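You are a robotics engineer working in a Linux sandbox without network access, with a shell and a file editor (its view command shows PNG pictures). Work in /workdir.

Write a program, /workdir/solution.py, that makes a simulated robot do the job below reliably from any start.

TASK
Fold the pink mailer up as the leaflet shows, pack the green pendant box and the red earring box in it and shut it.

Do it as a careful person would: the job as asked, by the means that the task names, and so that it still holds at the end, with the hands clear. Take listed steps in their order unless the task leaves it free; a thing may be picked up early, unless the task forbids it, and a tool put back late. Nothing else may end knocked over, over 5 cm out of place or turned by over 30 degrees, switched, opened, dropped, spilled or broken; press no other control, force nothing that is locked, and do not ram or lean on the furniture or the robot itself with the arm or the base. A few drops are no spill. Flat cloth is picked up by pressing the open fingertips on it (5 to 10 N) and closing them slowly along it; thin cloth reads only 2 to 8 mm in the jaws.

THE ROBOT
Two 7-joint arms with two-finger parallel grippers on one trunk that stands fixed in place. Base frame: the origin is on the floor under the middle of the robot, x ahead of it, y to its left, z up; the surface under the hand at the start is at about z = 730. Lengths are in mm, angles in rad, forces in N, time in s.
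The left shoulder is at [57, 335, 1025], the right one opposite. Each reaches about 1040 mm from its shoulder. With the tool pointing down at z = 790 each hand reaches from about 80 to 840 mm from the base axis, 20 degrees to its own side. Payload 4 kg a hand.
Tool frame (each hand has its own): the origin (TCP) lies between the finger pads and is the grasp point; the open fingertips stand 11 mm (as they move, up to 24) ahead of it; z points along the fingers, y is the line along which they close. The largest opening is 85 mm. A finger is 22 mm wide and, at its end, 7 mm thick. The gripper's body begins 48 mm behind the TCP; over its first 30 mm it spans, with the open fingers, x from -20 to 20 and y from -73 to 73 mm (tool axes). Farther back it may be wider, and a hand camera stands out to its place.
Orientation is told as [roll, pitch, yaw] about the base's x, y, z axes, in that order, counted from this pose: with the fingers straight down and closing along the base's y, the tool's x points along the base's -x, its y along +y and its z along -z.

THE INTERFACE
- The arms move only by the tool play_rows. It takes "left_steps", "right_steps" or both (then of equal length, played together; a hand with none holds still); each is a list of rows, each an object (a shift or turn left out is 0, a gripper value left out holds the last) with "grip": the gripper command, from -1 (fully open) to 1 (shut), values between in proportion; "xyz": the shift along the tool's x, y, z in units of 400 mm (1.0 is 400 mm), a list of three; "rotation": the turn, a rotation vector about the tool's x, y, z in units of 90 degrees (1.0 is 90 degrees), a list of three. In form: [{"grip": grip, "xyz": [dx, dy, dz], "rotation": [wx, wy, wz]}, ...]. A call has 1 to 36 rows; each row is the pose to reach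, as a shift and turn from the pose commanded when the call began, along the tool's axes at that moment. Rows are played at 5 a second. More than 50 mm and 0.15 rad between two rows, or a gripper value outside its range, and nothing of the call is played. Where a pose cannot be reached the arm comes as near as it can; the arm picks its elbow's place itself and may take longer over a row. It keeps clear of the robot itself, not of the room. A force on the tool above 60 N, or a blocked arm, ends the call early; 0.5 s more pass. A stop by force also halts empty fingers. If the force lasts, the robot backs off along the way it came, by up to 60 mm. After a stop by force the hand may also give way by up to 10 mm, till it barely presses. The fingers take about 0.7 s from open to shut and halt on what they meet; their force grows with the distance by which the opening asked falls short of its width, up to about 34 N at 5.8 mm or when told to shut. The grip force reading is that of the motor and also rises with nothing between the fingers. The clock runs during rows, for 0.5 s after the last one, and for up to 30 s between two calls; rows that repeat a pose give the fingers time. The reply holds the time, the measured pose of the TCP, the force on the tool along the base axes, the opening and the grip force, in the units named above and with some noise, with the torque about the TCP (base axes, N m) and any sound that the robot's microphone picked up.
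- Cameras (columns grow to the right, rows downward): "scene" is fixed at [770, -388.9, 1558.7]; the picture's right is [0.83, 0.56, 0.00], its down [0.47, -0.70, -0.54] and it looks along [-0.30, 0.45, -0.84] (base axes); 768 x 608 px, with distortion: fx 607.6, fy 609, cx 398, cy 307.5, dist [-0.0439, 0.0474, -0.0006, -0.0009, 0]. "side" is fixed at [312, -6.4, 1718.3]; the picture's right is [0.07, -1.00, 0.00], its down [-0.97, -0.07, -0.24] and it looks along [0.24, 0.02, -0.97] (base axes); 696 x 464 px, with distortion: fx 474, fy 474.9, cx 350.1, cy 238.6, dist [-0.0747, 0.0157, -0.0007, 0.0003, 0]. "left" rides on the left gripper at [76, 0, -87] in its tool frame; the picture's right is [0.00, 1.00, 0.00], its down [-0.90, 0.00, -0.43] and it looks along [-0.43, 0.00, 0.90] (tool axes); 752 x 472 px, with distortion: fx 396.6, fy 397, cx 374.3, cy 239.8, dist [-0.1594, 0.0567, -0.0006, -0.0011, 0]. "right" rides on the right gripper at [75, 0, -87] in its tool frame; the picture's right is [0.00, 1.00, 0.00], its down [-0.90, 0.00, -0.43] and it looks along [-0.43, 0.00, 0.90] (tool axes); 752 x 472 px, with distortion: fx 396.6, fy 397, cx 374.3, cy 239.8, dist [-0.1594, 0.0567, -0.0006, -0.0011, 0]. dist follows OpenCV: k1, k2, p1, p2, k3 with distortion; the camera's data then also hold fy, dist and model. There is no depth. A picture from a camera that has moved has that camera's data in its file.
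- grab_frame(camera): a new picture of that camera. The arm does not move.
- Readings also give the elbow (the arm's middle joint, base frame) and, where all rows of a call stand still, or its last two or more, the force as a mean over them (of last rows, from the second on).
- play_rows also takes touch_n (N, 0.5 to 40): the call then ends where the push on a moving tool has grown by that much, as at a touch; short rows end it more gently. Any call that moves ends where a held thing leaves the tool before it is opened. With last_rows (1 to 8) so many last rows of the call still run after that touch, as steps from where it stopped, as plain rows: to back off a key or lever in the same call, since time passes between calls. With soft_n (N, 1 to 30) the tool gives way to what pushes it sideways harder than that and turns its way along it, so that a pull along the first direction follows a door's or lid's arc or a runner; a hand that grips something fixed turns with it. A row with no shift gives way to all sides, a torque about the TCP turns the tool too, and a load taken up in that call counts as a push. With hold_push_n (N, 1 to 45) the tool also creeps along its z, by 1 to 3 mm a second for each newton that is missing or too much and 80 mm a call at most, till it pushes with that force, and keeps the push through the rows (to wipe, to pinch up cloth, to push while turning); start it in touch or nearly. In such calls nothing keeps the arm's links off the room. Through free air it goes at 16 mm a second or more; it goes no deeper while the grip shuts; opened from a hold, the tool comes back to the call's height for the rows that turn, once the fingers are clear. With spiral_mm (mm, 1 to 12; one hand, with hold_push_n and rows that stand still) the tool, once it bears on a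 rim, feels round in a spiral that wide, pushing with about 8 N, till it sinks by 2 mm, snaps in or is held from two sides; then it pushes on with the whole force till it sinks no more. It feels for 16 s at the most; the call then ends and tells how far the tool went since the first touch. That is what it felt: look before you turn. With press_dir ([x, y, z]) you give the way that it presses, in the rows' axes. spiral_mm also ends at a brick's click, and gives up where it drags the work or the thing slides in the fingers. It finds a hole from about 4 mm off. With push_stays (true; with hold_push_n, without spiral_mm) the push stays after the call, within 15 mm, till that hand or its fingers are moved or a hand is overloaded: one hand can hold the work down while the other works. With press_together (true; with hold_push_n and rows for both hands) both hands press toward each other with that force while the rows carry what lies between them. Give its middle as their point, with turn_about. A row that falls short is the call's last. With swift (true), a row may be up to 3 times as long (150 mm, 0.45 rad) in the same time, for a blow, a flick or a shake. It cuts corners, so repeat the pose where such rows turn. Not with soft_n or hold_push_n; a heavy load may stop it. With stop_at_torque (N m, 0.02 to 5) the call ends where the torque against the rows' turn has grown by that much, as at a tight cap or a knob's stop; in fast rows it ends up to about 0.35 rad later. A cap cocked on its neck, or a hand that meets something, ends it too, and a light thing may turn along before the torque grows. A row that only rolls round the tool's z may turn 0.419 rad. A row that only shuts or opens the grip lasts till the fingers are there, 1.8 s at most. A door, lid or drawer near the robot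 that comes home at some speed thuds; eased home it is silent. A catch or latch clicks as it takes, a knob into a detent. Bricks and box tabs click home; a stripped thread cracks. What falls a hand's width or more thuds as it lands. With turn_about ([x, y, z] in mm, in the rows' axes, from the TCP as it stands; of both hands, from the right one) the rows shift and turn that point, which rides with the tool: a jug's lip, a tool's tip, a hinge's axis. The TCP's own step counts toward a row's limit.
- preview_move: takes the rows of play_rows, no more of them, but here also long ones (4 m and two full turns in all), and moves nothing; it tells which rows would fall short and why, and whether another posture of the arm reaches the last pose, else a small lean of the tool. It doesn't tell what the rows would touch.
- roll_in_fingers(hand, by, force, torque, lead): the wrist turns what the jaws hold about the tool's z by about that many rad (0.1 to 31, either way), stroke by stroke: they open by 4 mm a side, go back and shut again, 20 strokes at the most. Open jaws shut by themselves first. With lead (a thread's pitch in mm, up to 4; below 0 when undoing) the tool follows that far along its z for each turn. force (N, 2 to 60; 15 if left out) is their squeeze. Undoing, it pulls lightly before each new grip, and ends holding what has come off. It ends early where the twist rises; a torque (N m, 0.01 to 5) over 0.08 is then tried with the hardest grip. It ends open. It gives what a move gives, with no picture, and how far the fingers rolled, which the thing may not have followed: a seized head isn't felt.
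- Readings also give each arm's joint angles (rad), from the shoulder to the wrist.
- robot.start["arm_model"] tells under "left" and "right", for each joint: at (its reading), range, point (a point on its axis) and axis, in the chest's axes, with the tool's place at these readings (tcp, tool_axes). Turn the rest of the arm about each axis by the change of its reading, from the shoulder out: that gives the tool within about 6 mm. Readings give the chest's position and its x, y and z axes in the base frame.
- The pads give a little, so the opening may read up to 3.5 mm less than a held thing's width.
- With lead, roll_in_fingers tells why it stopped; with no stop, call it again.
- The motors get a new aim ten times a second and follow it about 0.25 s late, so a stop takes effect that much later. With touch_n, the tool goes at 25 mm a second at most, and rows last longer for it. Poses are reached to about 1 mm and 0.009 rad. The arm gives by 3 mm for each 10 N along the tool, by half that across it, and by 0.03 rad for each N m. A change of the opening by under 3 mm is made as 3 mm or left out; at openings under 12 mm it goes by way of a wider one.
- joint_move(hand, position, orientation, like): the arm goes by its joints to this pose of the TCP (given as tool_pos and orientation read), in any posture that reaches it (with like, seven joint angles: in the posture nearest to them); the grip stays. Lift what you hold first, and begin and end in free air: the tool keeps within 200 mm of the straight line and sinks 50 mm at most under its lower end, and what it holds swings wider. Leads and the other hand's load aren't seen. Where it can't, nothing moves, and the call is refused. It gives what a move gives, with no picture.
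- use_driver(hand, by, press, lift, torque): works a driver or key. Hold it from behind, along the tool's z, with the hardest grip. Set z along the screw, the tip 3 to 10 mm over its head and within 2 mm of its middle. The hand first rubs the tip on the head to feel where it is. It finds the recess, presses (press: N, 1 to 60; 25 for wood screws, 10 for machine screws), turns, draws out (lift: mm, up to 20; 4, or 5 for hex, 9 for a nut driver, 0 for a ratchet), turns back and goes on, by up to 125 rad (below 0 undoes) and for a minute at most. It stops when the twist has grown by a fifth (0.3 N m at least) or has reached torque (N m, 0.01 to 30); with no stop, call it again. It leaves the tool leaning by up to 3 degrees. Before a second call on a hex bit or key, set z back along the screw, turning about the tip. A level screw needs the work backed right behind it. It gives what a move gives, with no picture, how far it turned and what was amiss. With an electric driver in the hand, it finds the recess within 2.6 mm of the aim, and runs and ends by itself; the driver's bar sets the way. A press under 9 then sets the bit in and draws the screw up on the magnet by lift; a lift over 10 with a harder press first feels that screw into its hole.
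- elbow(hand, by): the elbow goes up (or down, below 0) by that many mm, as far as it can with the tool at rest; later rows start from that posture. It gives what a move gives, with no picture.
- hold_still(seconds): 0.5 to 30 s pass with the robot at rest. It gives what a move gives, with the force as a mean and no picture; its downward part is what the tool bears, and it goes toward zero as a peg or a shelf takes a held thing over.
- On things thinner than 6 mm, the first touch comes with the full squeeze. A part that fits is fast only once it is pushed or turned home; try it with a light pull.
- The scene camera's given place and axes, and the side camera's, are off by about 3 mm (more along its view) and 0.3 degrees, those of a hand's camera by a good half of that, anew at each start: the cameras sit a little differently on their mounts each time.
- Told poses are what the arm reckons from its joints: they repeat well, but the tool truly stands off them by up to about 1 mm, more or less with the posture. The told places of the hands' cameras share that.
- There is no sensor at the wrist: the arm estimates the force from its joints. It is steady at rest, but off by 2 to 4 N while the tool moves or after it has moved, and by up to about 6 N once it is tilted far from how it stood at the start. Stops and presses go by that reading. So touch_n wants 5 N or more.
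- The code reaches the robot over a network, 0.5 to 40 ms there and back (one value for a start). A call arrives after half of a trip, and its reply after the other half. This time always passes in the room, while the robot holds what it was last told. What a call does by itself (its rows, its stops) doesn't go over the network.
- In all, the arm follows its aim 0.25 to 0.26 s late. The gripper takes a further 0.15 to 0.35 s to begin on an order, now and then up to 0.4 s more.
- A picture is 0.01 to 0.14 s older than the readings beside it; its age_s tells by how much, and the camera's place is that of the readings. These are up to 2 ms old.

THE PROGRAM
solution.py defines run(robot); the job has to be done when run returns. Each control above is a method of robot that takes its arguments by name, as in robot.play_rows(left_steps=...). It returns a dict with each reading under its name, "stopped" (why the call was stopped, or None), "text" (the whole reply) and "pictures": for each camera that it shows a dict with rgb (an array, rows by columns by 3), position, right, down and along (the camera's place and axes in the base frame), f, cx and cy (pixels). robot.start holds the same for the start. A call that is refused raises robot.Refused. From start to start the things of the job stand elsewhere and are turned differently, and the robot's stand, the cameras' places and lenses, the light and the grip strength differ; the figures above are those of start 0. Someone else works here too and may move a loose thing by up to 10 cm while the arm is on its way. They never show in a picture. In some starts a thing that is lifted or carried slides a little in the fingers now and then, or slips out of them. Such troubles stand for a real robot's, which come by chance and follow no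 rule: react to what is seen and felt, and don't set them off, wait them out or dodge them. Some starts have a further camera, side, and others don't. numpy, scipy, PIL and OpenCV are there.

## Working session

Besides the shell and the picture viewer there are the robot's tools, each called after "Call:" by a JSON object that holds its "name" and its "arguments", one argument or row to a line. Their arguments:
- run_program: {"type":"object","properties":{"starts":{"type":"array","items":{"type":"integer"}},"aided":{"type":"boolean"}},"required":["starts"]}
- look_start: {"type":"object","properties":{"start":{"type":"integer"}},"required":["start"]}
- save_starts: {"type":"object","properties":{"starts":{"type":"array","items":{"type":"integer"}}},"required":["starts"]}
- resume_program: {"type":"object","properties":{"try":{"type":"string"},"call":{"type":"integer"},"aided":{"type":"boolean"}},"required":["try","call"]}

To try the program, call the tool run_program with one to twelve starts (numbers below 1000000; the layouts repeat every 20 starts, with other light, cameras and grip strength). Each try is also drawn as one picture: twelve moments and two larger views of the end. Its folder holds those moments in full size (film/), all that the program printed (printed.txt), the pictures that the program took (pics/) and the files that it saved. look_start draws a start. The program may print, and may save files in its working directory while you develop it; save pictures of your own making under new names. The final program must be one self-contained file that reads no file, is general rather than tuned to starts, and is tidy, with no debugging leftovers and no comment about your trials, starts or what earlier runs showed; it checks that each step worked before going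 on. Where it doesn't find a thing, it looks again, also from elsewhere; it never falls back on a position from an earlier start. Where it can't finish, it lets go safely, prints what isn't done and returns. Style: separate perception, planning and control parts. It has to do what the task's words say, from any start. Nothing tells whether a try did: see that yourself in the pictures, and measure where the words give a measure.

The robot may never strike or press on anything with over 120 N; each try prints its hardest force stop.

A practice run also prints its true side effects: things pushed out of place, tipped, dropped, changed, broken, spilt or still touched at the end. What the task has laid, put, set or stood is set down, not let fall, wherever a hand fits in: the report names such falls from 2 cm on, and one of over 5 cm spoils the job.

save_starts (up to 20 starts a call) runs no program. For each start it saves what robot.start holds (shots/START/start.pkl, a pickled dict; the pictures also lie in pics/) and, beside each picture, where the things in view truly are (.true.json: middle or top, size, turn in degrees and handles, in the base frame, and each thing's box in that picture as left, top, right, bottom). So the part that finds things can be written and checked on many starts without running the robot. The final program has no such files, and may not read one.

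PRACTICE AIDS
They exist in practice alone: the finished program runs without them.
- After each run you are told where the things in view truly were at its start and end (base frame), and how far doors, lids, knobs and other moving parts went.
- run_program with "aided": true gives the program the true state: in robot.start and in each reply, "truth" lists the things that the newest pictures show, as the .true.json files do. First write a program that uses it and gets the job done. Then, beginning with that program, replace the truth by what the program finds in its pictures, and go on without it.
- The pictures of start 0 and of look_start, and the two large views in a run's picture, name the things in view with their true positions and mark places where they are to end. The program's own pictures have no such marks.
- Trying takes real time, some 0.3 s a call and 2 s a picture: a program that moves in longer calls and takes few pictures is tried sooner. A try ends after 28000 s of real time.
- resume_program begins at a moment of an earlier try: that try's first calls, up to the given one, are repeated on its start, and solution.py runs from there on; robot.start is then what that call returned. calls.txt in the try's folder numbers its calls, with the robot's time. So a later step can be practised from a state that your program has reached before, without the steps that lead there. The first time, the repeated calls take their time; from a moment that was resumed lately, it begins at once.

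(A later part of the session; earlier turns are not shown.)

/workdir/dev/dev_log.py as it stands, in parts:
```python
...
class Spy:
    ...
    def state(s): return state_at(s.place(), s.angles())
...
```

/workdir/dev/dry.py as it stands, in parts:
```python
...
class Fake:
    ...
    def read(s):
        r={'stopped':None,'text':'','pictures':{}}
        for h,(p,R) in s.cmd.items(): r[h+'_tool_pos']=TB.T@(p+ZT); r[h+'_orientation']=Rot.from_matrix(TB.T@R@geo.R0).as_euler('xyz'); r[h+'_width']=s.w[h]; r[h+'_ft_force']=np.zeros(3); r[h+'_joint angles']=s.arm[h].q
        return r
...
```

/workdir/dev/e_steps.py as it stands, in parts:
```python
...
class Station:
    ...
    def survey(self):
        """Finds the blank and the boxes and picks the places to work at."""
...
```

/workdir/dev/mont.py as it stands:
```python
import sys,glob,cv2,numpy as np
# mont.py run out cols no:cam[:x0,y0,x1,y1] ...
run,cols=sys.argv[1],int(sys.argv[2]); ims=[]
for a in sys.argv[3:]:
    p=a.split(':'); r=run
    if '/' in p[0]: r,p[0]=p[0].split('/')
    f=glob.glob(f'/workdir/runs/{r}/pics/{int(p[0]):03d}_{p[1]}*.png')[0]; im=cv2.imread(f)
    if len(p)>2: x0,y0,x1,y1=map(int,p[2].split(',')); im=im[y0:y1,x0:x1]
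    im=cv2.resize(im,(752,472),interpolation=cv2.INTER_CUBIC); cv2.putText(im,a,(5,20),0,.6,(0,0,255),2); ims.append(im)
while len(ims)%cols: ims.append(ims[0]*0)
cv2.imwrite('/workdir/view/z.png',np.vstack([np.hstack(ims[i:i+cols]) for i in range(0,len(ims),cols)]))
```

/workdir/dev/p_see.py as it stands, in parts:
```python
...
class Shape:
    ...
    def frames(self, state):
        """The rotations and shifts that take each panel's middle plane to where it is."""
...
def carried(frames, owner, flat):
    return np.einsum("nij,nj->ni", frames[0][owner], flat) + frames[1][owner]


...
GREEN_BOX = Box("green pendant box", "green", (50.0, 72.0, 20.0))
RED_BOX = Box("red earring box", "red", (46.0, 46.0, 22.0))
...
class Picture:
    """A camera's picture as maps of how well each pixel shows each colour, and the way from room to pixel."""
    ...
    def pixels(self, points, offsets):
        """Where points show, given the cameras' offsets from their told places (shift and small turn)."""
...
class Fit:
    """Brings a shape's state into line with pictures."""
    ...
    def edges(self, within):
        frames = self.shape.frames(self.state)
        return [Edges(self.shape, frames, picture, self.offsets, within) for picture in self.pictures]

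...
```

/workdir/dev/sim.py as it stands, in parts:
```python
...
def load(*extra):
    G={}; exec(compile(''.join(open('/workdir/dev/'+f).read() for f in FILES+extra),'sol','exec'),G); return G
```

View /workdir/view/z.png

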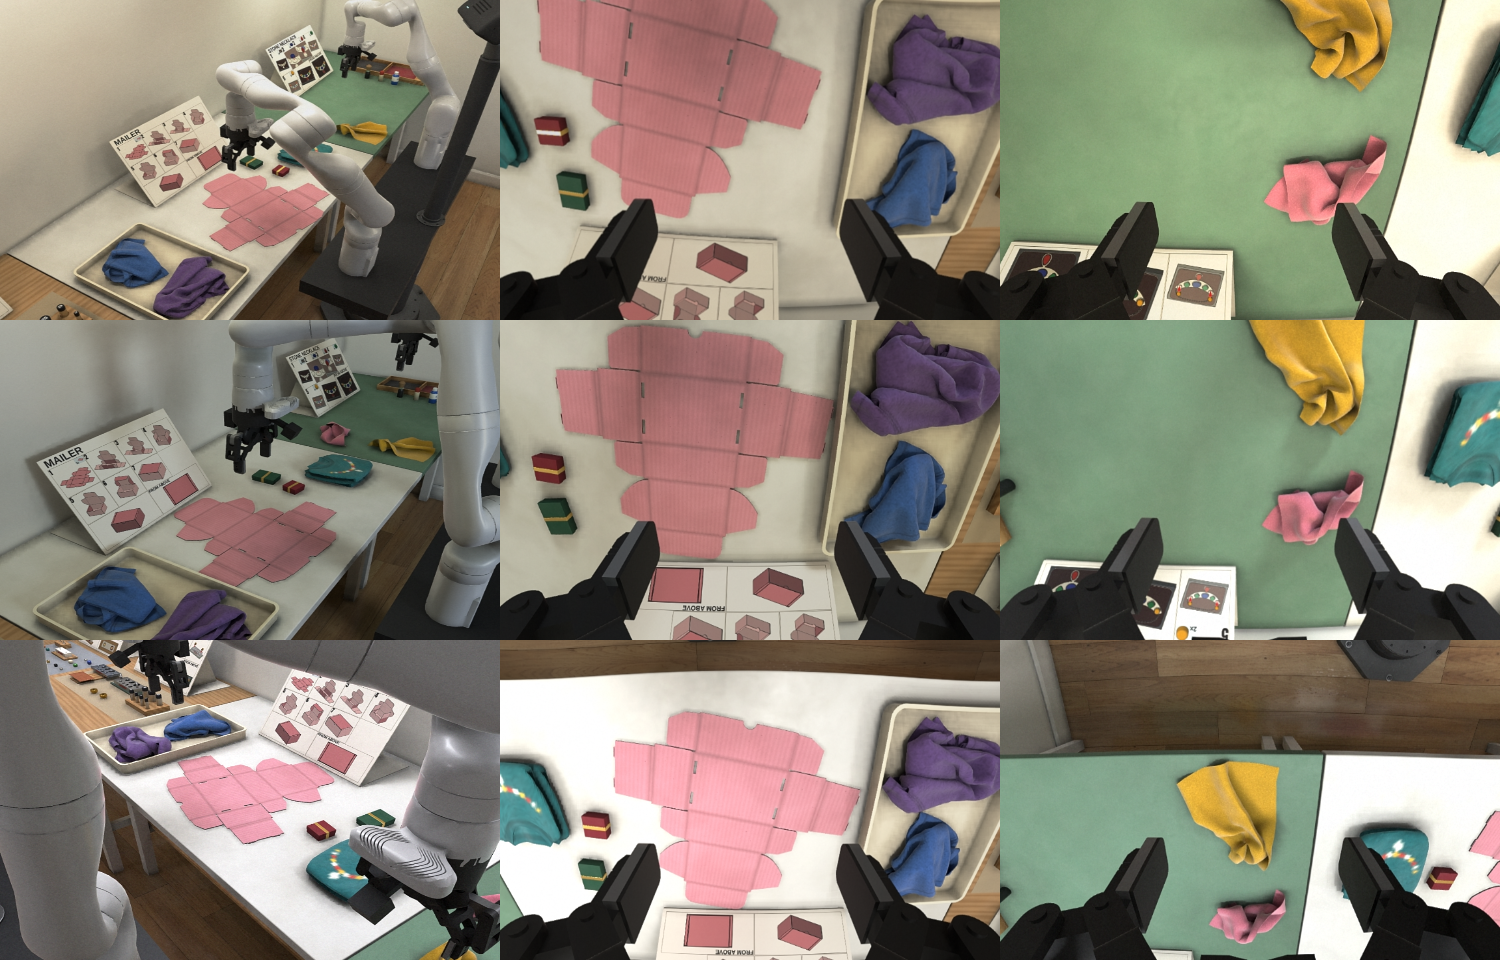

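```bash
python3 /workdir/dev/mont.py 047_start0 2 172:left 173:right 218:left 219:right
```

```text
Traceback (most recent call last):
  File "/workdir/dev/mont.py", line 7, in <module>
    f=glob.glob(f'/workdir/runs/{r}/pics/{int(p[0]):03d}_{p[1]}*.png')[0]; im=cv2.imread(f)
      ~~~~~~~~~~~~~~~~~~~~~~~~~~~~~~~~~~~~~~~~~~~~~~~~~~~~~~~~~~~~~~~~^^^
IndexError: list index out of range
```

View /workdir/view/z.png

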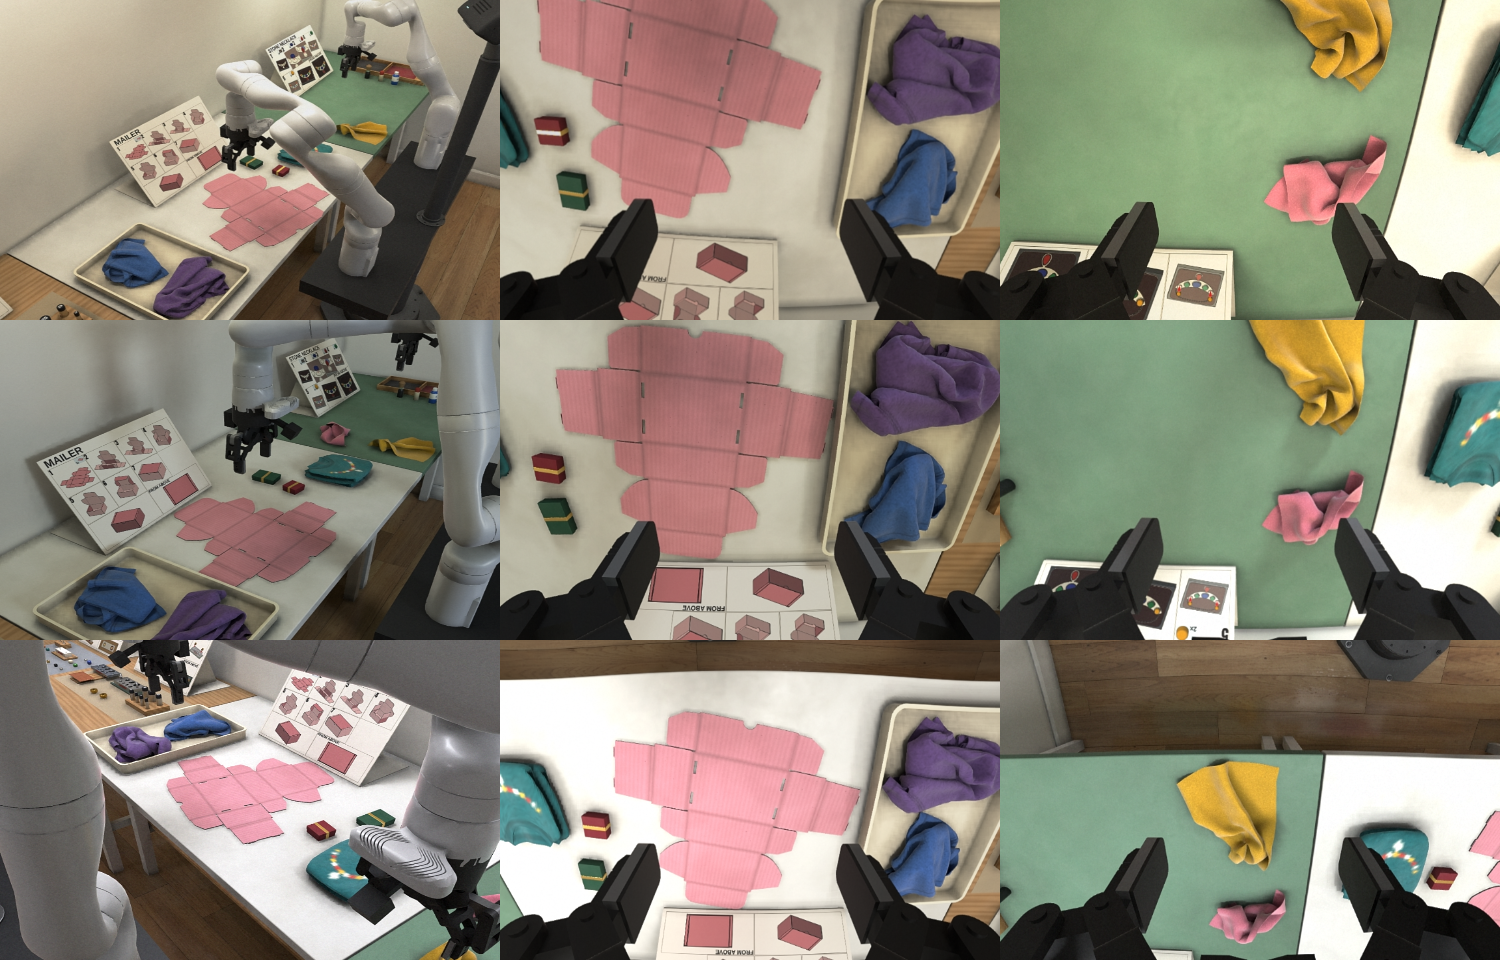

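```bash
cd /workdir/runs/047_start0; ls pics | grep png | tr '\n' ' ' | sed 's/.png//g' | cut -c1-1500; echo; sed -n 1,12p calls.txt | cut -c1-120; sed -n 170,176p calls.txt | cut -c1-120; python3 -c "
import pickle
R=pickle.load(open('records.pkl','rb'))
print([(r['n'],r['pics']) for r in R if r['kind']!='box'][:12])"
```

```text
000_left 000_right 000_scene 000_side 004_left 005_right 007_left 008_right 012_right 014_right 026_left 027_right 030_left 031_right 036_left 037_right 053_left 054_right 056_left 057_right 067_left 068_right 084_left 085_right 088_left 089_right 093_left 094_right 114_left 115_right 117_left 118_right 123_left 124_right 140_left 141_right 144_left 145_right 149_left 150_right 166_left 167_right 170_left 171_right 176_left 177_right 198_left 199_right 201_left 202_right 207_left 208_right 212_left 213_right 215_left 216_right 221_left 222_right 226_left 227_right 229_left 230_right 234_left 235_right 239_left 240_right 242_left 243_right 249_left 250_right 252_left 253_right 256_left 257_right 271_left 272_right 274_left 275_right 280_left 281_right 301_left 302_right 304_left 305_right 308_left 309_right 321_left 322_right 325_right 327_right 333_left 334_right 337_right 339_right 345_left 346_right 349_right 351_right 356_left 357_right 360_right 362_right 370_left 371_right 373_left 374_right 379_left 380_right 383_right 385_right 391_left 392_right 395_right 397_right 404_left 405_right 408_left 409_right 

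1 3.2 s play_rows
2 5.5 s play_rows
3 5.5 s grab_frame
4 5.6 s grab_frame
5 8.9 s play_rows
6 8.9 s grab_frame
7 8.9 s grab_frame
8 11.2 s play_rows
9 13.5 s play_rows
10 13.6 s grab_frame
11 14.9 s play_rows
12 14.9 s grab_frame
170 350.0 s play_rows
171 350.8 s play_rows
172 350.8 s grab_frame
173 350.8 s grab_frame
174 352.8 s play_rows
175 355.5 s play_rows
176 360.5 s play_rows
[(7, [(1, 'left'), (2, 'right'), (3, 'left'), (4, 'right')]), (22, [(7, 'left'), (8, 'right')]), (25, [(9, 'left'), (10, 'right')]), (31, [(11, 'left'), (12, 'right')]), (43, [(13, 'left'), (14, 'right')]), (46, [(15, 'left'), (16, 'right')]), (55, [(17, 'left'), (18, 'right')]), (67, [(19, 'left'), (20, 'right')]), (70, [(21, 'left'), (22, 'right')]), (75, [(23, 'left'), (24, 'right')]), (91, [(25, 'left'), (26, 'right')]), (94, [(27, 'left'), (28, 'right')])]
```

```bash
cd /workdir/dev; cat > ana.py <<'E'
import sys,glob,json,pickle,time,cv2,numpy as np
G={}; exec(compile(''.join(open(f'/workdir/dev/{f}.py').read() for f in ('a_head','p_see','p_eyes','b_pose','c_plan')),'see','exec'),G); globals().update(G)
import functools
@functools.lru_cache(None)
def files(run): return sorted((f for f in glob.glob(f'/workdir/runs/{run}/pics/*.png') if '/000_' not in f),key=lambda f:int(f.split('/')[-1].split('_')[0]))
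def path(run,no,cam=None): return f'/workdir/runs/{run}/pics/000_{cam}.png' if no==0 else files(run)[no-1]
def data(run,no,cam=None):
    f=path(run,no,cam); d=json.load(open(f[:-4]+'.json')); d['rgb']=cv2.imread(f)[...,::-1]; return d
def pic(run,no,cam): return Picture(cam,data(run,no,cam))
def records(run,kind=None): return [r for r in pickle.load(open(f'/workdir/runs/{run}/records.pkl','rb')) if kind in (None,r['kind'])]
def offs(r): o=defaultdict(lambda:np.zeros(6)); o.update(r['offsets']); return o
def st(d): return defaultdict(float,d)
def overlay(run,no,cam,fit=None,crop=None,label=''):
    rgb=data(run,no,cam)['rgb']; im=cv2.resize(np.ascontiguousarray(rgb[...,::-1]),None,fx=2,fy=2,interpolation=cv2.INTER_CUBIC)
    if fit:
        f=Fit(fit.shape,fit.state,[pic(run,no,cam)],fit.offsets); e=f.edges(2)[0]; fr=f.shape.frames(f.state)
        for p,s in zip(e.picture.pixels(carried(fr,e.owner,e.flat),f.offsets),e.strength): cv2.circle(im,tuple(np.round(p*2+.5).astype(int)),3,(0,200,0) if s>.5 else (255,0,0),-1)
    if crop: x0,y0,x1,y1=[2*c for c in crop]; im=im[y0:y1,x0:x1]
    im=cv2.resize(im,(752,472),interpolation=cv2.INTER_AREA); cv2.putText(im,f'{run} {no} {label}',(5,20),0,.6,(0,0,255),2); return im
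def mont(ims,cols=2,scale=1):
    ims=list(ims)
    while len(ims)%cols: ims.append(ims[0]*0)
    im=np.vstack([np.hstack(ims[i:i+cols]) for i in range(0,len(ims),cols)]); cv2.imwrite('/workdir/view/z.png',cv2.resize(im,None,fx=scale,fy=scale,interpolation=cv2.INTER_AREA)); print('written')
E
rm mont.py; python3 -c "
from ana import *
mont([overlay('047_start0',n,c) for n,c in ((47,'left'),(48,'right'),(69,'left'),(70,'right'))])"
```

```text
written
```

View /workdir/view/z.png

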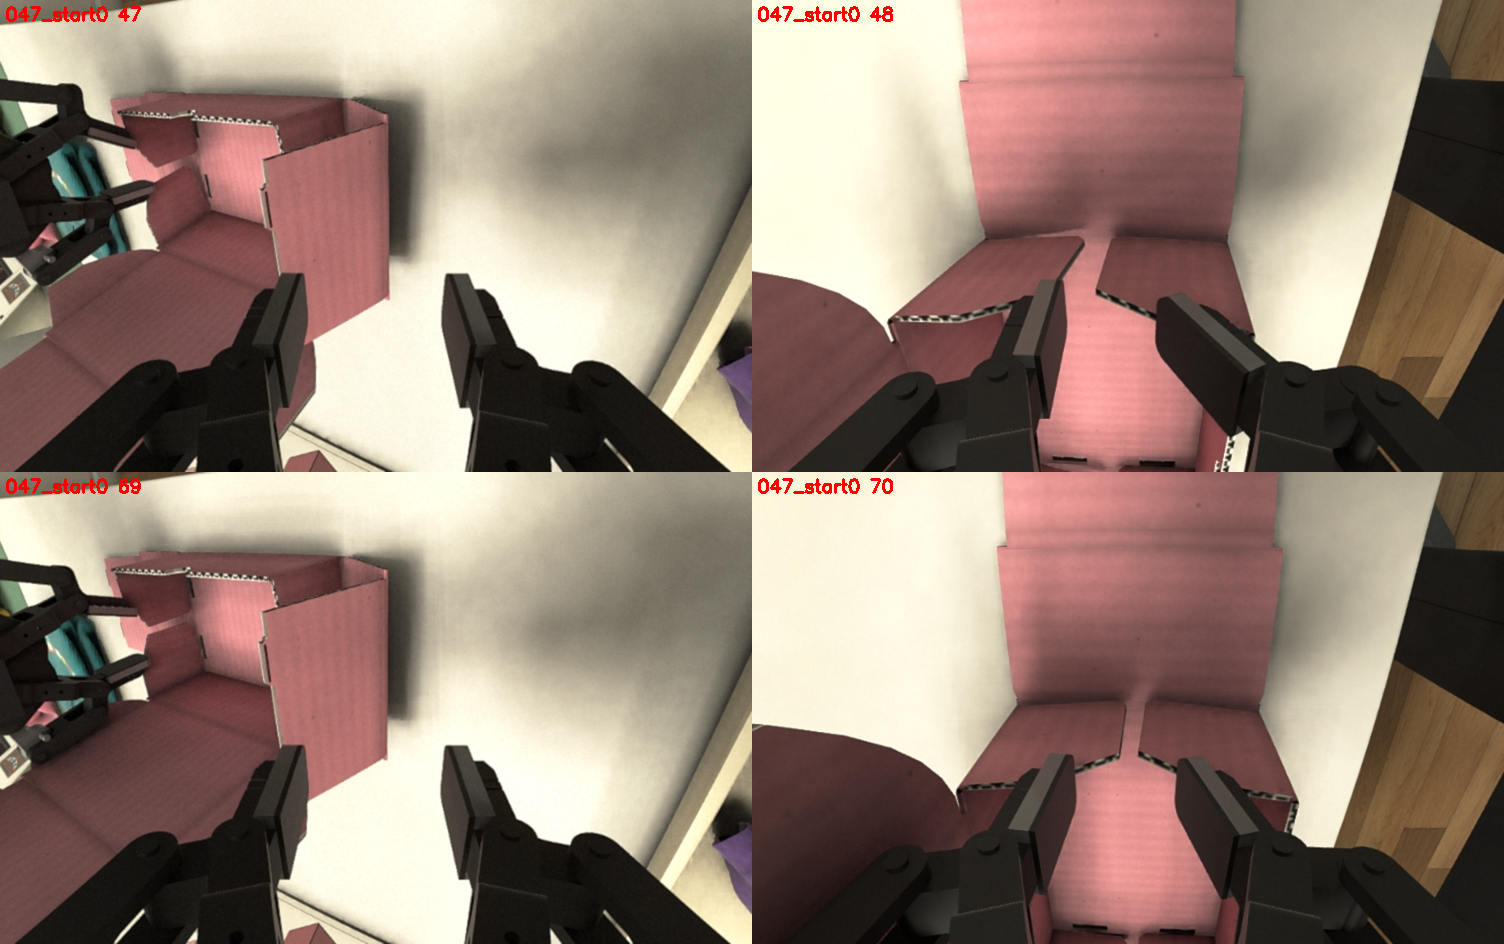

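```bash
cd /workdir/runs; f(){ grep -v "BOX" $1/log.txt | sed 's/|j[-0-9,]*\]/]/g' | awk -v a=$2 -v b=$3 '/^#/{n=substr($1,2)+0} n>=a&&n<=b' | cut -c1-170; }; echo 18; f 047_start18 168 175; f 047_start18 196 262
```

```text
18
#170 t345 roll_side:1244/steady_far_side R[80,-0,72|-1,-2,2|w78] 
#171 t349 roll_side:1244/steady_far_side R[80,-8,58|2,-2,5|w48] back=82 front=92 @p-62,423,0 STOP stopped in row 6 (right hand): the held thing left the tool; the command
#172 t351 roll_side:1244/steady_far_side R[80,-10,54|-1,-2,6|w48] back=85 @p-61,427,0
  CONFIRM False err -0.9,-10.8,-0.0 n230 m0.45
#175 t353 withdraw:1075/back_out L[-212,-18,185|3,2,-0|w45] 
#196 t391 roll_side:1244/steady_far_side R[80,1,58|1,-1,14|w46] back=92 front=92 lid=-10 RBE=90
  CONFIRM False err -1.5,-2.2,0.5 n234 m0.74
#199 t392 roll_side:1245 L[-162,-8,69|4,4,-0|w45] R[80,0,57|1,-1,13|w46] 
#200 t396 roll_side:1246 L[-72,-6,69|0,2,-1|w51] LBE=88 LFE=89 LI=22 LO=84 LS=52 RBE=86 STOP stopped in row 15 (right hand): the held thing left the tool; the commanded
#201 t397 roll_side:1246 R[78,-3,55|0,-3,10|w48] 
#202 t400 roll_side:1246 L[-70,-5,15|0,1,-0|w32] back=85 front=89 LI=61 LO=89 LS=96 STOP stopped in row 11 (left hand): the held thing left the tool; the commanded 
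#203 t401 roll_side:1246 R[78,-3,57|0,-3,10|w48] front=91
#204 t402 roll_side:1246 L[-71,-6,10|2,1,1|w31] R[78,-3,56|0,-3,11|w48] LS=97
#205 t403 roll_side:1248 L[-80,-6,11|5,-1,1|w9] R[78,-3,56|-2,-3,10|w48] back=87 LI=110 LS=70
#206 t406 roll_side:1249 L[-80,-5,3|0,-3,30|w9] R[78,-4,56|-2,-3,9|w48] LI=99 LS=81 ['heard: click, click']
#207 t408 roll_side:1252 L[-80,-5,7|2,1,-0|w30] R[79,-3,56|-2,-3,10|w48] 
#208 t410 roll_side:1253 L[-76,-6,74|2,1,2|w0] R[79,-3,56|-2,-3,10|w48] lid=-0
#209 t412 roll_side:1254 L[-74,-5,67|-2,-3,29|w0] R[79,-4,56|-2,-3,9|w48] LI=86 LS=94
#210 t413 roll_side:1255 L[-76,-6,74|2,1,-1|w0] R[79,-4,56|-1,-3,9|w48] 
#211 t414 roll_side:1258/ease R[82,-3,70|-0,0,3|w45] RBE=83 RFE=81
#212 t419 look:1034/views L[-129,-22,292|4,-0,-2|w85] R[125,-31,290|-1,-1,1|w85] 
  LOOK err -0.5,-2.1,0.8 sup 0.94 LO=91/90 LI=103/86 LS=6/93 RFE=89/81 0.7s
===== raising the right side
#215 t425 crease_side:1209/turn_to L[-37,-11,100|2,1,-1|w0] R[235,1,98|-1,-0,0|w0] 
  CONFIRM False err -0.5,-2.1,0.8 n121 m0.78
#218 t427 crease_side:1211/hold_down L[-36,-5,6|2,2,3|w0]  @p-63,443,4
#219 t428 crease_side:1211/press L[-35,-5,5|5,2,35|w0] front=88
#220 t429 crease_side:1211/press L[-36,-5,5|2,-0,47|w0] 
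  CONFIRM False err 0.5,1.9,-1.2 n89 m0.86
#223 t431 crease_side:1213/lift_edge L[-36,-5,5|2,0,46|w0] R[237,-3,19|4,-10,46|w0] 
#224 t435 crease_side:1213/push_along L[-35,-5,5|1,-1,46|w0] R[178,-3,37|1,0,-0|w0] 
#225 t436 crease_side:1213/push_along L[-35,-5,5|1,-1,47|w0] R[196,-3,37|0,0,-1|w0] 
#226 t437 crease_side:1213/lift_edge L[-35,-5,5|1,0,46|w0] R[237,-2,20|6,-8,44|w0] 
#227 t441 crease_side:1213/lift_edge L[-36,-5,5|1,-1,46|w0] R[207,-2,31|-0,1,0|w0] 
#228 t447 crease_side:1214 L[-35,-5,5|1,-1,46|w0] R[89,0,103|-0,0,-0|w0] 
#229 t450 crease_side:1215/wait L[-35,-5,5|0,-1,46|w0] R[89,0,104|-0,0,-0|w0] 
#230 t453 crease_side:1216 L[-36,-5,5|0,-1,46|w0] R[215,-2,140|-0,1,-0|w0] 
#231 t458 crease_side:1218 L[-36,-5,5|0,-1,46|w0] R[139,-4,53|-1,-0,1|w50] 
#232 t460 crease_side:1219 L[-36,-5,5|0,-1,46|w0] R[95,-3,69|1,2,2|w16] 
#233 t462 crease_side:1220 L[-36,-5,5|0,-1,46|w0] R[95,-3,69|1,2,0|w0] 
#234 t464 withdraw:1075/back_out L[-50,-8,51|2,2,-0|w0] back=88 @p-67,440,4
#235 t467 withdraw:1075/back_out R[111,-3,137|0,-0,1|w17] 
#236 t472 look:1034/views L[-123,-11,271|2,3,-0|w85] R[128,-29,292|0,0,2|w85] 
  LOOK err -0.7,-0.8,0.2 sup 0.84 RO=4/0 RS=-3/0 0.4s
#239 t478 crease_side:1209/turn_to L[-38,-11,78|-0,1,-1|w0] R[234,-0,100|-1,-0,-0|w0] 
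  CONFIRM False err -0.7,-0.8,0.2 n112 m0.98
#242 t479 crease_side:1211/hold_down L[-38,-10,5|-3,-2,46|w0] front=85
#243 t480 crease_side:1211/press L[-38,-8,5|-0,3,7|w0] front=87 @p-68,438,5 STOP stopped in row 3 (left hand): the force on the tool passed its limit at 68 
#244 t482 withdraw:1075/back_out L[-53,-10,72|2,3,1|w0] 
#245 t484 withdraw:1075/back_out R[235,-2,170|-1,-0,-0|w0] 
#246 t490 look:1034/views L[-128,-12,291|2,2,-2|w85] R[125,-34,292|0,1,1|w85] 
  LOOK err -0.5,-2.4,0.3 sup 0.93 RO=5/0 RS=-6/0 0.4s
#249 t495 crease_side:1209/turn_to L[-36,-11,99|3,3,-0|w0] R[236,-1,100|-0,-0,1|w0] 
  CONFIRM False err -0.5,-2.4,0.3 n120 m0.84
#252 t497 crease_side:1211/hold_down L[-36,-9,6|1,3,2|w0] LS=93
#253 t498 crease_side:1211/press L[-36,-9,5|2,3,38|w0] front=85
#254 t499 crease_side:1211/press L[-36,-9,5|-1,1,46|w0] 
  CONFIRM False err -0.5,-1.4,0.3 n87 m0.98
#257 t501 crease_side:1213/lift_edge L[-36,-9,5|-0,2,45|w0] R[236,-0,20|5,-8,42|w0] 
#258 t505 crease_side:1213/push_along L[-36,-9,5|-1,1,45|w0] R[191,-1,39|-1,1,0|w0] 
#259 t506 crease_side:1213/push_along L[-36,-9,5|-1,1,45|w0] R[208,-1,39|-2,1,0|w0] 
#260 t507 crease_side:1213/lift_edge L[-36,-9,5|-0,2,45|w0] R[236,0,20|3,-10,44|w0] 
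#261 t511 crease_side:1213/lift_edge L[-36,-9,5|-1,1,46|w0] R[206,-1,31|-1,0,0|w0] 
#262 t517 crease_side:1214 L[-36,-9,5|-1,1,46|w0] R[89,-2,104|-1,-1,0|w0] 
```

```bash
cd /workdir/runs; f(){ grep -v "BOX" $1/log.txt | sed 's/|j[-0-9,]*\]/]/g' | awk -v a=$2 -v b=$3 '/^#/{n=substr($1,2)+0} n>=a&&n<=b' | cut -c1-170; }; echo 10; f 047_start10 91 99;  f 047_start10 170 194; echo 11; sed -n 1,32p 047_start11/log.txt | cut -c1-200 | grep -v BOX
```

```text
10
#92 t187 fold_ears:1194/turn_to L[-45,-16,100|-1,-4,2|w0] R[141,-28,100|-2,-0,0|w0] back=79 @p-52,423,-3
  CONFIRM True err -10.3,-6.0,3.3 n213 m0.32
#95 t189 withdraw:1075/back_out L[-63,-20,168|0,-2,1|w0] 
#96 t191 withdraw:1075/back_out R[193,-20,147|-2,-1,1|w0] 
#97 t196 look:1034/views L[-135,-37,293|-0,-3,-1|w85] R[117,-23,292|-1,0,1|w85] 
  LOOK err 0.9,0.8,0.2 sup 0.96 RFE=24/-1 RBE=2/-1 0.4s
#170 t351 crease_side:1227 L[-176,-3,125|-0,0,-1|w44] R[36,-8,5|0,-0,41|w0] LI=15
#171 t352 crease_side:1228/ease R[35,-8,6|-0,2,-0|w0] 
#172 t358 look:1034/views L[-126,-30,291|-0,-1,1|w85] R[126,-17,292|-1,2,1|w85] LO=35
  LOOK err 0.1,-0.1,-0.2 sup 0.97 LO=34/35 LS=67/53 LI=1/15 0.4s
===== rolling the left side into its slots
#175 t364 roll_side:1243/turn_to L[-175,-3,125|1,-2,1|w45] R[82,-1,100|-2,1,1|w78] back=67 lid=23
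  CONFIRM False err 0.1,-0.1,-0.2 n205 m0.86
#178 t365 roll_side:1244/steady_far_side R[81,-2,72|-1,0,-0|w78] back=65 RW=41 @p-46,428,-2 tilt2
#179 t374 roll_side:1244/steady_far_side R[79,-8,58|-2,-4,12|w49] back=78 front=93 lid=12 RW=31 @p-46,431,-1
  CONFIRM False err -1.9,-4.1,-2.2 n188 m0.53
#182 t375 roll_side:1245 L[-164,-2,68|-1,-2,2|w45] R[79,-8,58|-2,-5,13|w49] LFE=88
#183 t381 roll_side:1246 L[-71,-5,10|2,-1,4|w33] LBE=89 LFE=89 LI=91 LO=89 LS=69 RW=29
#184 t383 roll_side:1248 L[-80,-7,9|4,1,1|w10] back=80 LI=111 RFE=86 @p-47,433,-2 tilt1
#185 t385 roll_side:1249 L[-80,-6,3|-4,-5,32|w10] RW=26
#186 t387 roll_side:1252 L[-80,-7,7|-0,-1,1|w31] LI=102 RBE=82
#187 t389 roll_side:1253 L[-73,-7,74|-1,0,2|w0] LBE=84 LFE=87 LI=60 LO=52 LS=55 RBE=79 RFE=81 @p-50,433,-2 tilt1
#188 t391 roll_side:1254 L[-65,-9,69|4,-4,34|w0] front=91 LBE=101 LI=76 LO=60 LS=40 lid=9
#189 t392 roll_side:1255 L[-73,-8,73|1,-2,1|w0] LBE=86 LI=67 LO=53 LS=49
#190 t393 roll_side:1258/ease R[83,-10,71|-0,0,-1|w45] front=85 LFE=86 LI=65 lid=16 RBE=77 RFE=78 RW=35 STOP stopped in row 3 (right hand): the held thing left the tool; 
#191 t394 roll_side:1258/ease R[83,-10,71|-0,0,-1|w45] 
#192 t399 look:1034/views L[-126,-33,292|-1,-1,-1|w85] R[128,-29,293|0,-1,1|w85] LI=63 LO=51 lid=18 RW=38
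  LOOK err 1.8,0.6,-0.1 sup 0.90 LO=48/51 LI=24/63 LS=127/50 front=78/85 RFE=91/78 RBE=85/77 0.5s
11
#1 t4 survey:1544/turn_to L[-75,223,306|1,0,-0|w85|j82,18] R[393,109,228|0,0,1|w85|j72,30]  @p-48,323,20 @g145,593,-9 z10 @r140,503,-16 z11
#2 t6 survey:1544/views L[-122,52,292|3,-0,0|w85|j117,31] R[116,-35,292|-0,1,-0|w85|j105,14] 
#5 t10 survey:1544/views L[-123,52,292|2,-0,1|w85|j140,169] R[116,-35,292|0,1,-0|w85|j114,147] 
  CAL 1.8,1.5,0.1 ['-0.29,-0.07,-0.50,0.02,-0.04,0.00', '-0.80,-1.14,-3.28,0.09,-0.04,-0.04']
A [-62. 380.   0.] B [-62. 416.   0.]
===== raising the front wall
#8 t13 park:1350/turn_to L[-214,152,271|2,-1,1|w85|j134,159] R[219,-104,269|0,1,-1|w85|j137,169] 
#9 t16 park:1350/pick R[220,64,129|-1,0,0|w66|j133,77] 
#11 t18 park:1350/pick R[235,101,56|1,-2,-0|w66|j126,91] 
#13 t20 park:1350/pick R[238,106,7|-0,0,1|w46|j131,88] 
#14 t21 park:1350/pick R[239,105,54|-1,-0,-0|w46|j126,92] 
#15 t23 park:1351 R[355,103,53|-1,0,0|w46|j121,121]  @r249,541,1 z57 tilt1
#16 t24 park:1352/set_down R[354,103,20|1,-0,-0|w46|j124,118] 
#17 t26 park:1352/set_down R[355,104,7|-1,-1,1|w46|j125,117]  STOP stopped in row 1 (right hand): the force on the tool changed by as much as 
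#18 t28 park:1352/set_down R[352,97,92|-1,1,-0|w52|j116,123] 
#19 t31 park:1354 R[221,-103,272|-1,0,0|w85|j69,103] 
#20 t33 look:1034/views L[-126,22,292|2,-1,1|w85|j142,173] R[114,-65,294|1,-1,0|w85|j69,107] 
  LOOK err 2.0,1.1,0.1 sup 0.99  0.1s
#23 t39 raise_front_wall:1110/turn_to L[18,-127,73|1,-1,-1|w0|j120,-6] R[41,32,61|-1,-1,-0|w0|j5,35]  ["left hand out of reach, approached as far as the arm can: row 17 (row 17: the arm would meet the
  CONFIRM False err 2.0,1.1,0.1 n157 m0.93
#26 t40 raise_front_wall:1111/hold_down R[40,31,8|-0,-1,-0|w0|j2,42] 
#27 t41 raise_front_wall:1111/press R[40,31,4|1,-1,28|w0|j0,45] 
#28 t42 raise_front_wall:1111/press R[41,31,4|2,-4,40|w0|j-0,46] 
  CONFIRM False err 2.0,1.1,0.1 n123 m0.95
#31 t43 raise_front_wall:1112/lift_edge L[18,-127,74|1,-1,-1|w0|j120,-6] R[41,31,4|2,-4,41|w0|j-0,46]  ["left hand out of reach, approached as far as the arm can: row 1 (row 1: the arm would meet the 
#32 t45 withdraw:1075/back_out L[17,-126,144|1,-1,-1|w0|j125,-6] R[40,31,4|2,-4,40|w0|j-0,46] 
```

```bash
cd /workdir/runs; grep -v BOX 047_start10/log.txt | awk '/^#/{n=substr($1,2)+0} n>=85&&n<=92' | cut -c1-200; grep -n "@r\|@g\|^A " 047_start18/log.txt | sed 's/.*\(#[0-9]*\).*\(@[rg].*\)/\1 \2/' | cut -c1-90; python3 -c "
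import pickle; S=pickle.load(open('../dev/shirts.pkl','rb')); print([(i,S[i]) for i in (0,4,8,10,11,18)])"; grep -m1 -A1 "out of reach" 047_start11/log.txt | cut -c100-400;  cd ../dev; python3 -c "
from ana import *
R=[r for r in records('047_start10') if r['kind']!='box' and 88<r['n']<96]; print([(r['n'],r['pics']) for r in R])
mont([overlay('047_start10',n,c) for r in R for n,c in r['pics']],scale=.8)"
```

```text
#85 t169 overbend_walls:1188/push_round L[46,65,46|-0,-2,3|w0|j-9,-19] R[144,-1,5|-2,-1,42|w85|j-4,-29] back=91 LBE=-1 lid=22 RBE=-1
#86 t173 overbend_walls:1189 L[-140,110,265|0,-0,1|w0|j-11,14] R[144,-1,5|-1,-1,44|w85|j-4,-29] back=84
#87 t174 overbend_walls:1190/ease R[144,1,10|-2,-0,0|w75|j-1,-36]  STOP stopped in row 3 (right hand): the held thing left the tool; the commanded 
#88 t175 overbend_walls:1190/ease R[144,1,10|-2,-0,0|w75|j-1,-36] 
#89 t181 look:1034/views L[-126,-23,292|-0,-2,1|w85|j-87,126] R[128,-23,292|-2,0,1|w85|j-97,83] 
  LOOK err 0.7,0.0,0.3 sup 0.98 back=104/83 front=135/83 lid=2/22 0.4s
===== folding the right ears in
#92 t187 fold_ears:1194/turn_to L[-45,-16,100|-1,-4,2|w0|j8,-89] R[141,-28,100|-2,-0,0|w0|j-86,115] back=79 @p-52,423,-3
  CONFIRM True err -10.3,-6.0,3.3 n213 m0.32
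#1 @r76,562,8 z11
7:A [-62. 380.   0.] B [-62. 416.   0.]
#15 @r208,638,1 z57
#16 @r208,636,1 z24
#18 @r208,638,1 z11
#106 @r214,657,24 z11
[(0, (298.0, 523.0)), (4, (148, 473)), (8, (148, 523)), (10, (348.0, 573.0)), (11, (298.0, 423.0)), (18, (248.0, 523.0))]
]  ["left hand out of reach, approached as far as the arm can: row 17 (row 17: the arm would meet the robot's body;"]

[(91, [(25, 'left'), (26, 'right')]), (94, [(27, 'left'), (28, 'right')])]
written
```

View /workdir/view/z.png

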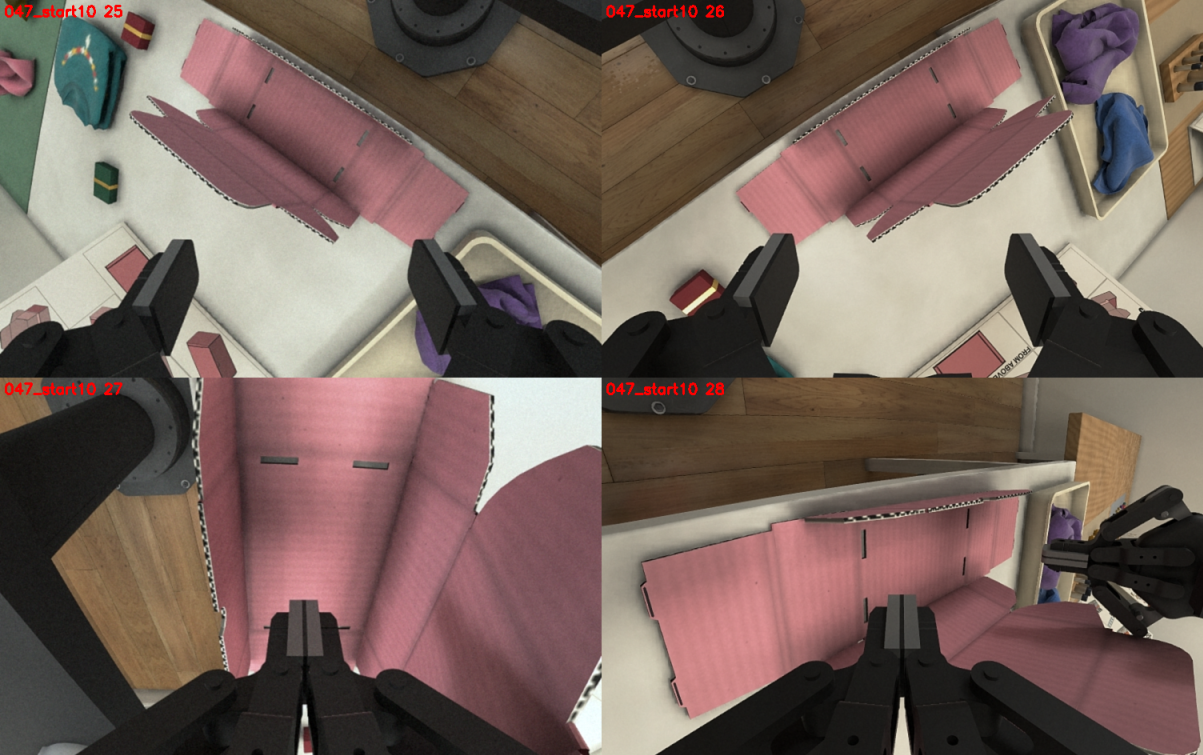

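```bash
cd /workdir/runs; grep -v BOX 047_start10/log.txt | awk '/^#/{n=substr($1,2)+0} n>=81&&n<=84' | cut -c1-200;  grep -v BOX 047_start18/log.txt | awk '/^#/{n=substr($1,2)+0} n>=82&&n<=87||n>=105&&n<=107' | cut -c1-200; grep -v BOX 047_start8/log.txt | grep -A1 "push_round\|^A" | grep "overbend\|^A" | cut -c1-170
```

```text
#81 t152 overbend_walls:1186 L[44,222,154|-1,-0,1|w0|j9,-16] R[144,-1,5|-2,-1,42|w85|j-3,-30] 
#82 t157 overbend_walls:1187 L[45,73,83|-2,-0,3|w0|j0,-17] R[144,-1,5|-2,-1,43|w85|j-3,-30] back=78 flap=-3 lid=26
#83 t160 overbend_walls:1188/push_round L[46,30,35|-2,9,6|w0|j2,-13] R[144,-1,5|-2,-1,42|w85|j-3,-29] back=138 LBE=-2 lid=23 RBE=-2 RI=2
#84 t168 overbend_walls:1188/wait L[46,29,33|-2,7,6|w0|j2,-13] R[144,-1,5|-2,-1,43|w85|j-3,-29] back=140 LBE=-8 lid=19 RBE=-8
#82 t147 overbend_walls:1186 L[45,222,154|2,1,-1|w0|j10,-15] R[142,-2,7|0,-2,39|w82|j10,-26] 
#83 t152 overbend_walls:1187 L[45,74,83|1,4,0|w0|j3,-16] R[142,-2,7|1,-2,39|w82|j10,-26] back=84
#84 t155 overbend_walls:1188/push_round L[45,29,34|1,9,5|w0|j5,-10] R[142,-3,7|1,-3,39|w82|j10,-26] back=138 LBE=-3 RBE=-3
#85 t162 overbend_walls:1188/wait L[45,28,32|2,7,3|w0|j4,-10] R[142,-2,7|1,-3,39|w82|j10,-26] back=142 LBE=-11 RBE=-11
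#86 t165 overbend_walls:1188/push_round L[45,65,45|2,2,0|w0|j-7,-18] R[142,-2,7|1,-3,39|w82|j9,-26] back=91 LBE=-0 RBE=-0
#87 t169 overbend_walls:1189 L[-140,112,264|2,1,-0|w0|j-9,15] R[142,-2,7|1,-3,39|w82|j9,-26] back=81
#105 t201 fold_ears:1201 L[-37,-9,5|2,-0,28|w0|j-4,-75] R[146,-30,26|-1,0,2|w0|j-74,120] 
#106 t203 fold_ears:1199 L[-37,-9,5|2,-0,28|w0|j-4,-75] R[141,78,26|-0,1,1|w0|j-80,130]  @r214,657,24 z11
#107 t208 fold_ears:1200/push_round L[-37,-9,5|2,0,28|w0|j-4,-75] R[56,30,14|-1,-0,2|w0|j-75,68] back=75 RBE=148
A [-56. 362.   0.] B [-56. 338.   0.]
#91 t153 overbend_walls:1183/push_round L[47,-28,33|-1,-10,14|w0|j7,-5] R[146,-1,6|-2,-4,48|w83|j-36,-102] front=140 LFE=-4 RFE=-4
#92 t160 overbend_walls:1183/wait L[47,-26,31|0,-7,8|w0|j7,-5] R[146,-1,6|-2,-4,48|w83|j-36,-102] front=144 LFE=-16 RFE=-16
#93 t162 overbend_walls:1183/push_round L[47,-80,49|2,-2,-0|w0|j8,-11] R[146,-1,6|-2,-4,48|w83|j-36,-102] front=84 LFE=-4 RFE=-4
#94 t163 overbend_walls:1184 L[46,-80,100|-0,-2,-2|w0|j18,-22] R[146,-1,6|-2,-4,48|w83|j-36,-102] 
#97 t175 overbend_walls:1188/push_round L[47,31,34|2,8,8|w0|j15,1] R[146,-0,6|-1,-4,48|w83|j-36,-101] back=138 LBE=-3 RBE=-3
#98 t182 overbend_walls:1188/wait L[48,29,32|2,4,5|w0|j15,1] R[146,-2,6|-1,-5,48|w83|j-36,-101] back=142 LBE=-11 RBE=-11 @p-58,332,1
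#99 t184 overbend_walls:1188/push_round L[49,65,45|0,-0,-1|w0|j7,-9] R[146,-2,6|-1,-5,48|w83|j-36,-101] back=90 LBE=-1 RBE=-1
#100 t188 overbend_walls:1189 L[-136,114,264|-0,-2,-1|w0|j14,22] R[146,-2,6|-2,-4,47|w83|j-36,-101] back=81
```

```bash
cd /workdir/dev; python3 -c "
from ana import *
ims=[]
for s in (0,4,8,10,11,18):
    c,A,B,o=pickle.load(open(f'../runs/047_start{s}/survey.pkl','rb')); im=cv2.cvtColor(cv2.resize((255-c[::-1]*255).astype(np.uint8),None,fx=2.5,fy=2.5,interpolation=0),8); cv2.putText(im,f'{s} {A[:2]} {B[:2]}',(5,20),0,.6,(0,0,255),2); ims.append(im)
top=np.vstack([np.hstack(ims[:3]),np.hstack(ims[3:])])
r=records('047_start8','calibrate')[0]; row=np.hstack([cv2.resize(overlay('047_start8',n,c),(356,223)) for n,c in r['pics']]); row=cv2.resize(row,(top.shape[1],223))
cv2.imwrite('../view/z.png',np.vstack([top,row])); print('ok')"; grep -l -i preview ../runs/*/calls.txt | head -3
```

```text
ok
../runs/012_start18/calls.txt
```

View /workdir/view/z.png

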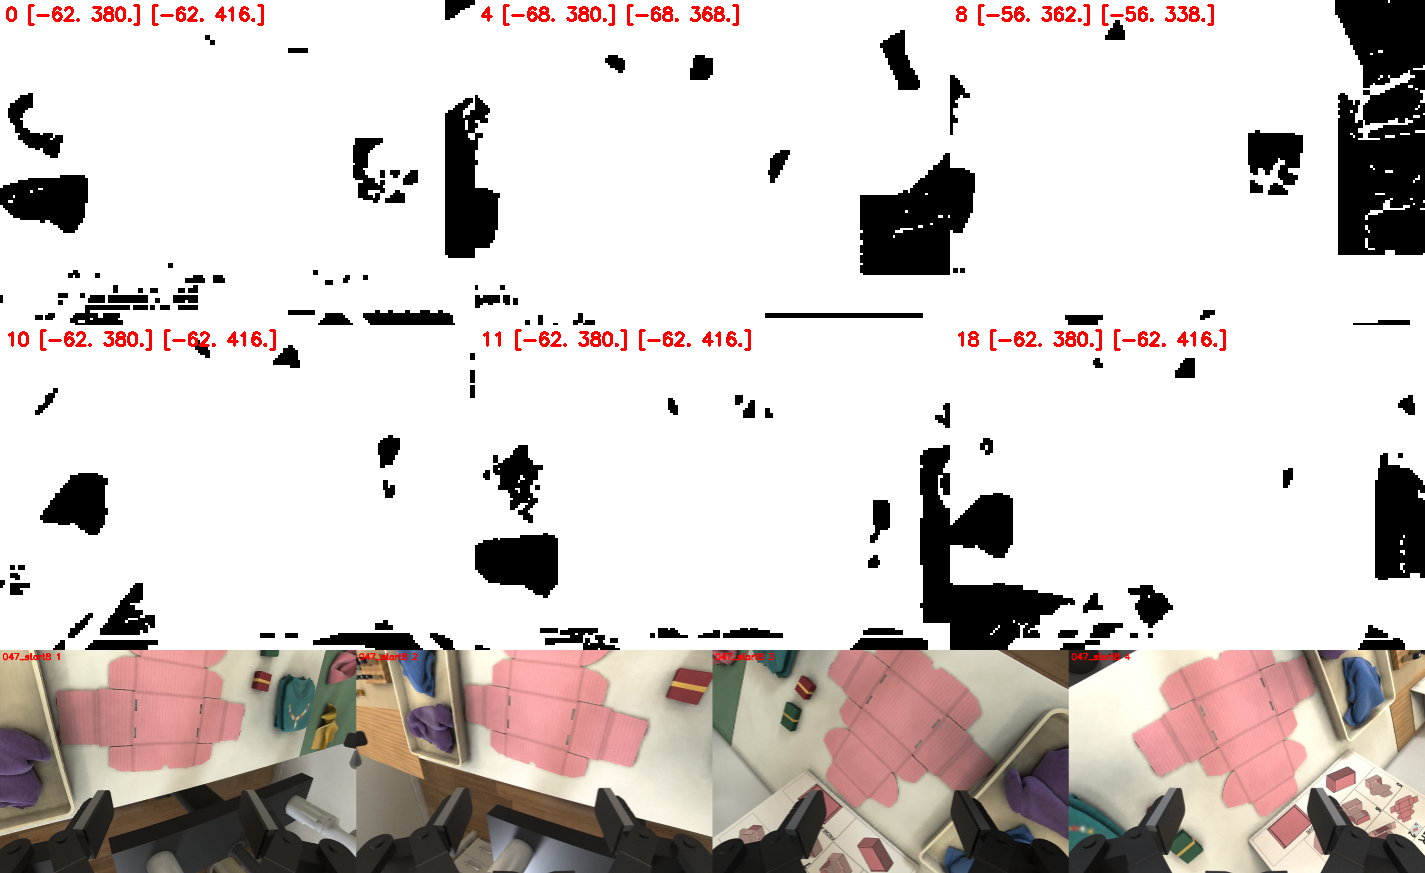

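```bash
cd /workdir/runs; for s in 0 8 10 11; do echo "== $s"; grep "@[rg]" 047_start$s/log.txt | sed -E 's/^(#[0-9]+ t[0-9]+ [a-z_]+)[^@]*(@.*)/\1 \2/' | cut -c1-90 | head -14; done; grep -i -A6 preview 012_start18/printed.txt | cut -c1-400 | head; cd ../dev; python3 -c "
from ana import *
ims=[]
for run,n in (('047_start0',12),('047_start4',12),('047_start0',22),('047_start0',91)):
    r=[r for r in records(run,'box') if r['n']==n][-1]; B=RED_BOX if 'red' in r['box'] else GREEN_BOX; no,c=r['pics'][-1]
    ims.append(overlay(run,no,c,Fit(B,B.state(r['boxes'][B.name]),[],offs(r))))
mont(ims,scale=.85)"
```

```text
== 0
#1 t3 survey @p-122,476,-44 @g175,685,-17 z10 @r150,548,-2 z11
#15 t22 park @r280,650,90 z57
#285 t558 pack @g175,688,-17 z10
#288 t562 withdraw @g170,688,-17 z76 tilt1
#289 t566 look @p-70,416,0 @g46,389,10 z10 ['heard: thud']
#297 t576 pack @p-72,417,0 @g43,397,10 z10
#308 t592 pack @g43,401,10 z10
#309 t594 withdraw @p-76,418,2 @g40,415,10 z10
#310 t597 withdraw @g37,441,10 z10
#317 t607 pack @p-72,432,12 tilt1 @g39,442,12 z10
#319 t610 pack @p-75,439,14 @g37,447,12 z12 tilt3
#321 t612 withdraw @g39,441,12 z10 STOP stopped in row 1 (right hand): the force on the to
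#322 t615 withdraw @g41,430,13 z10
#331 t629 slide_back @p-63,417,0 tilt1 @g50,429,4 z10
== 8
#1 t4 survey @p-283,495,-7 @g1,681,3 z10 @r-16,580,-9 z11
#13 t21 park @g0,707,2 z10 STOP stopped in row 6 (right hand): the held thing left the too
#14 t22 park @g0,715,2 z10
#16 t25 withdraw @g1,718,2 z10
#23 t35 park @r-37,627,-10 z11
#27 t38 park @r-39,627,-10 z11
#28 t40 park @r-34,626,-10 z43 tilt1
#29 t41 park @r116,666,0 z44 tilt1
#30 t42 park @r116,664,0 z11 tilt1
== 10
#1 t4 survey @p-21,558,43 @g231,735,16 z10 @r199,597,-6 z11
#15 t23 park @r268,444,3 z58
#16 t24 park @r267,442,3 z24 tilt1
#17 t25 park @r267,444,3 z11 STOP stopped in row 1 (right hand): the force on the tool cha
== 11
#1 t4 survey @p-48,323,20 @g145,593,-9 z10 @r140,503,-16 z11
#15 t23 park @r249,541,1 z57 tilt1
written
```

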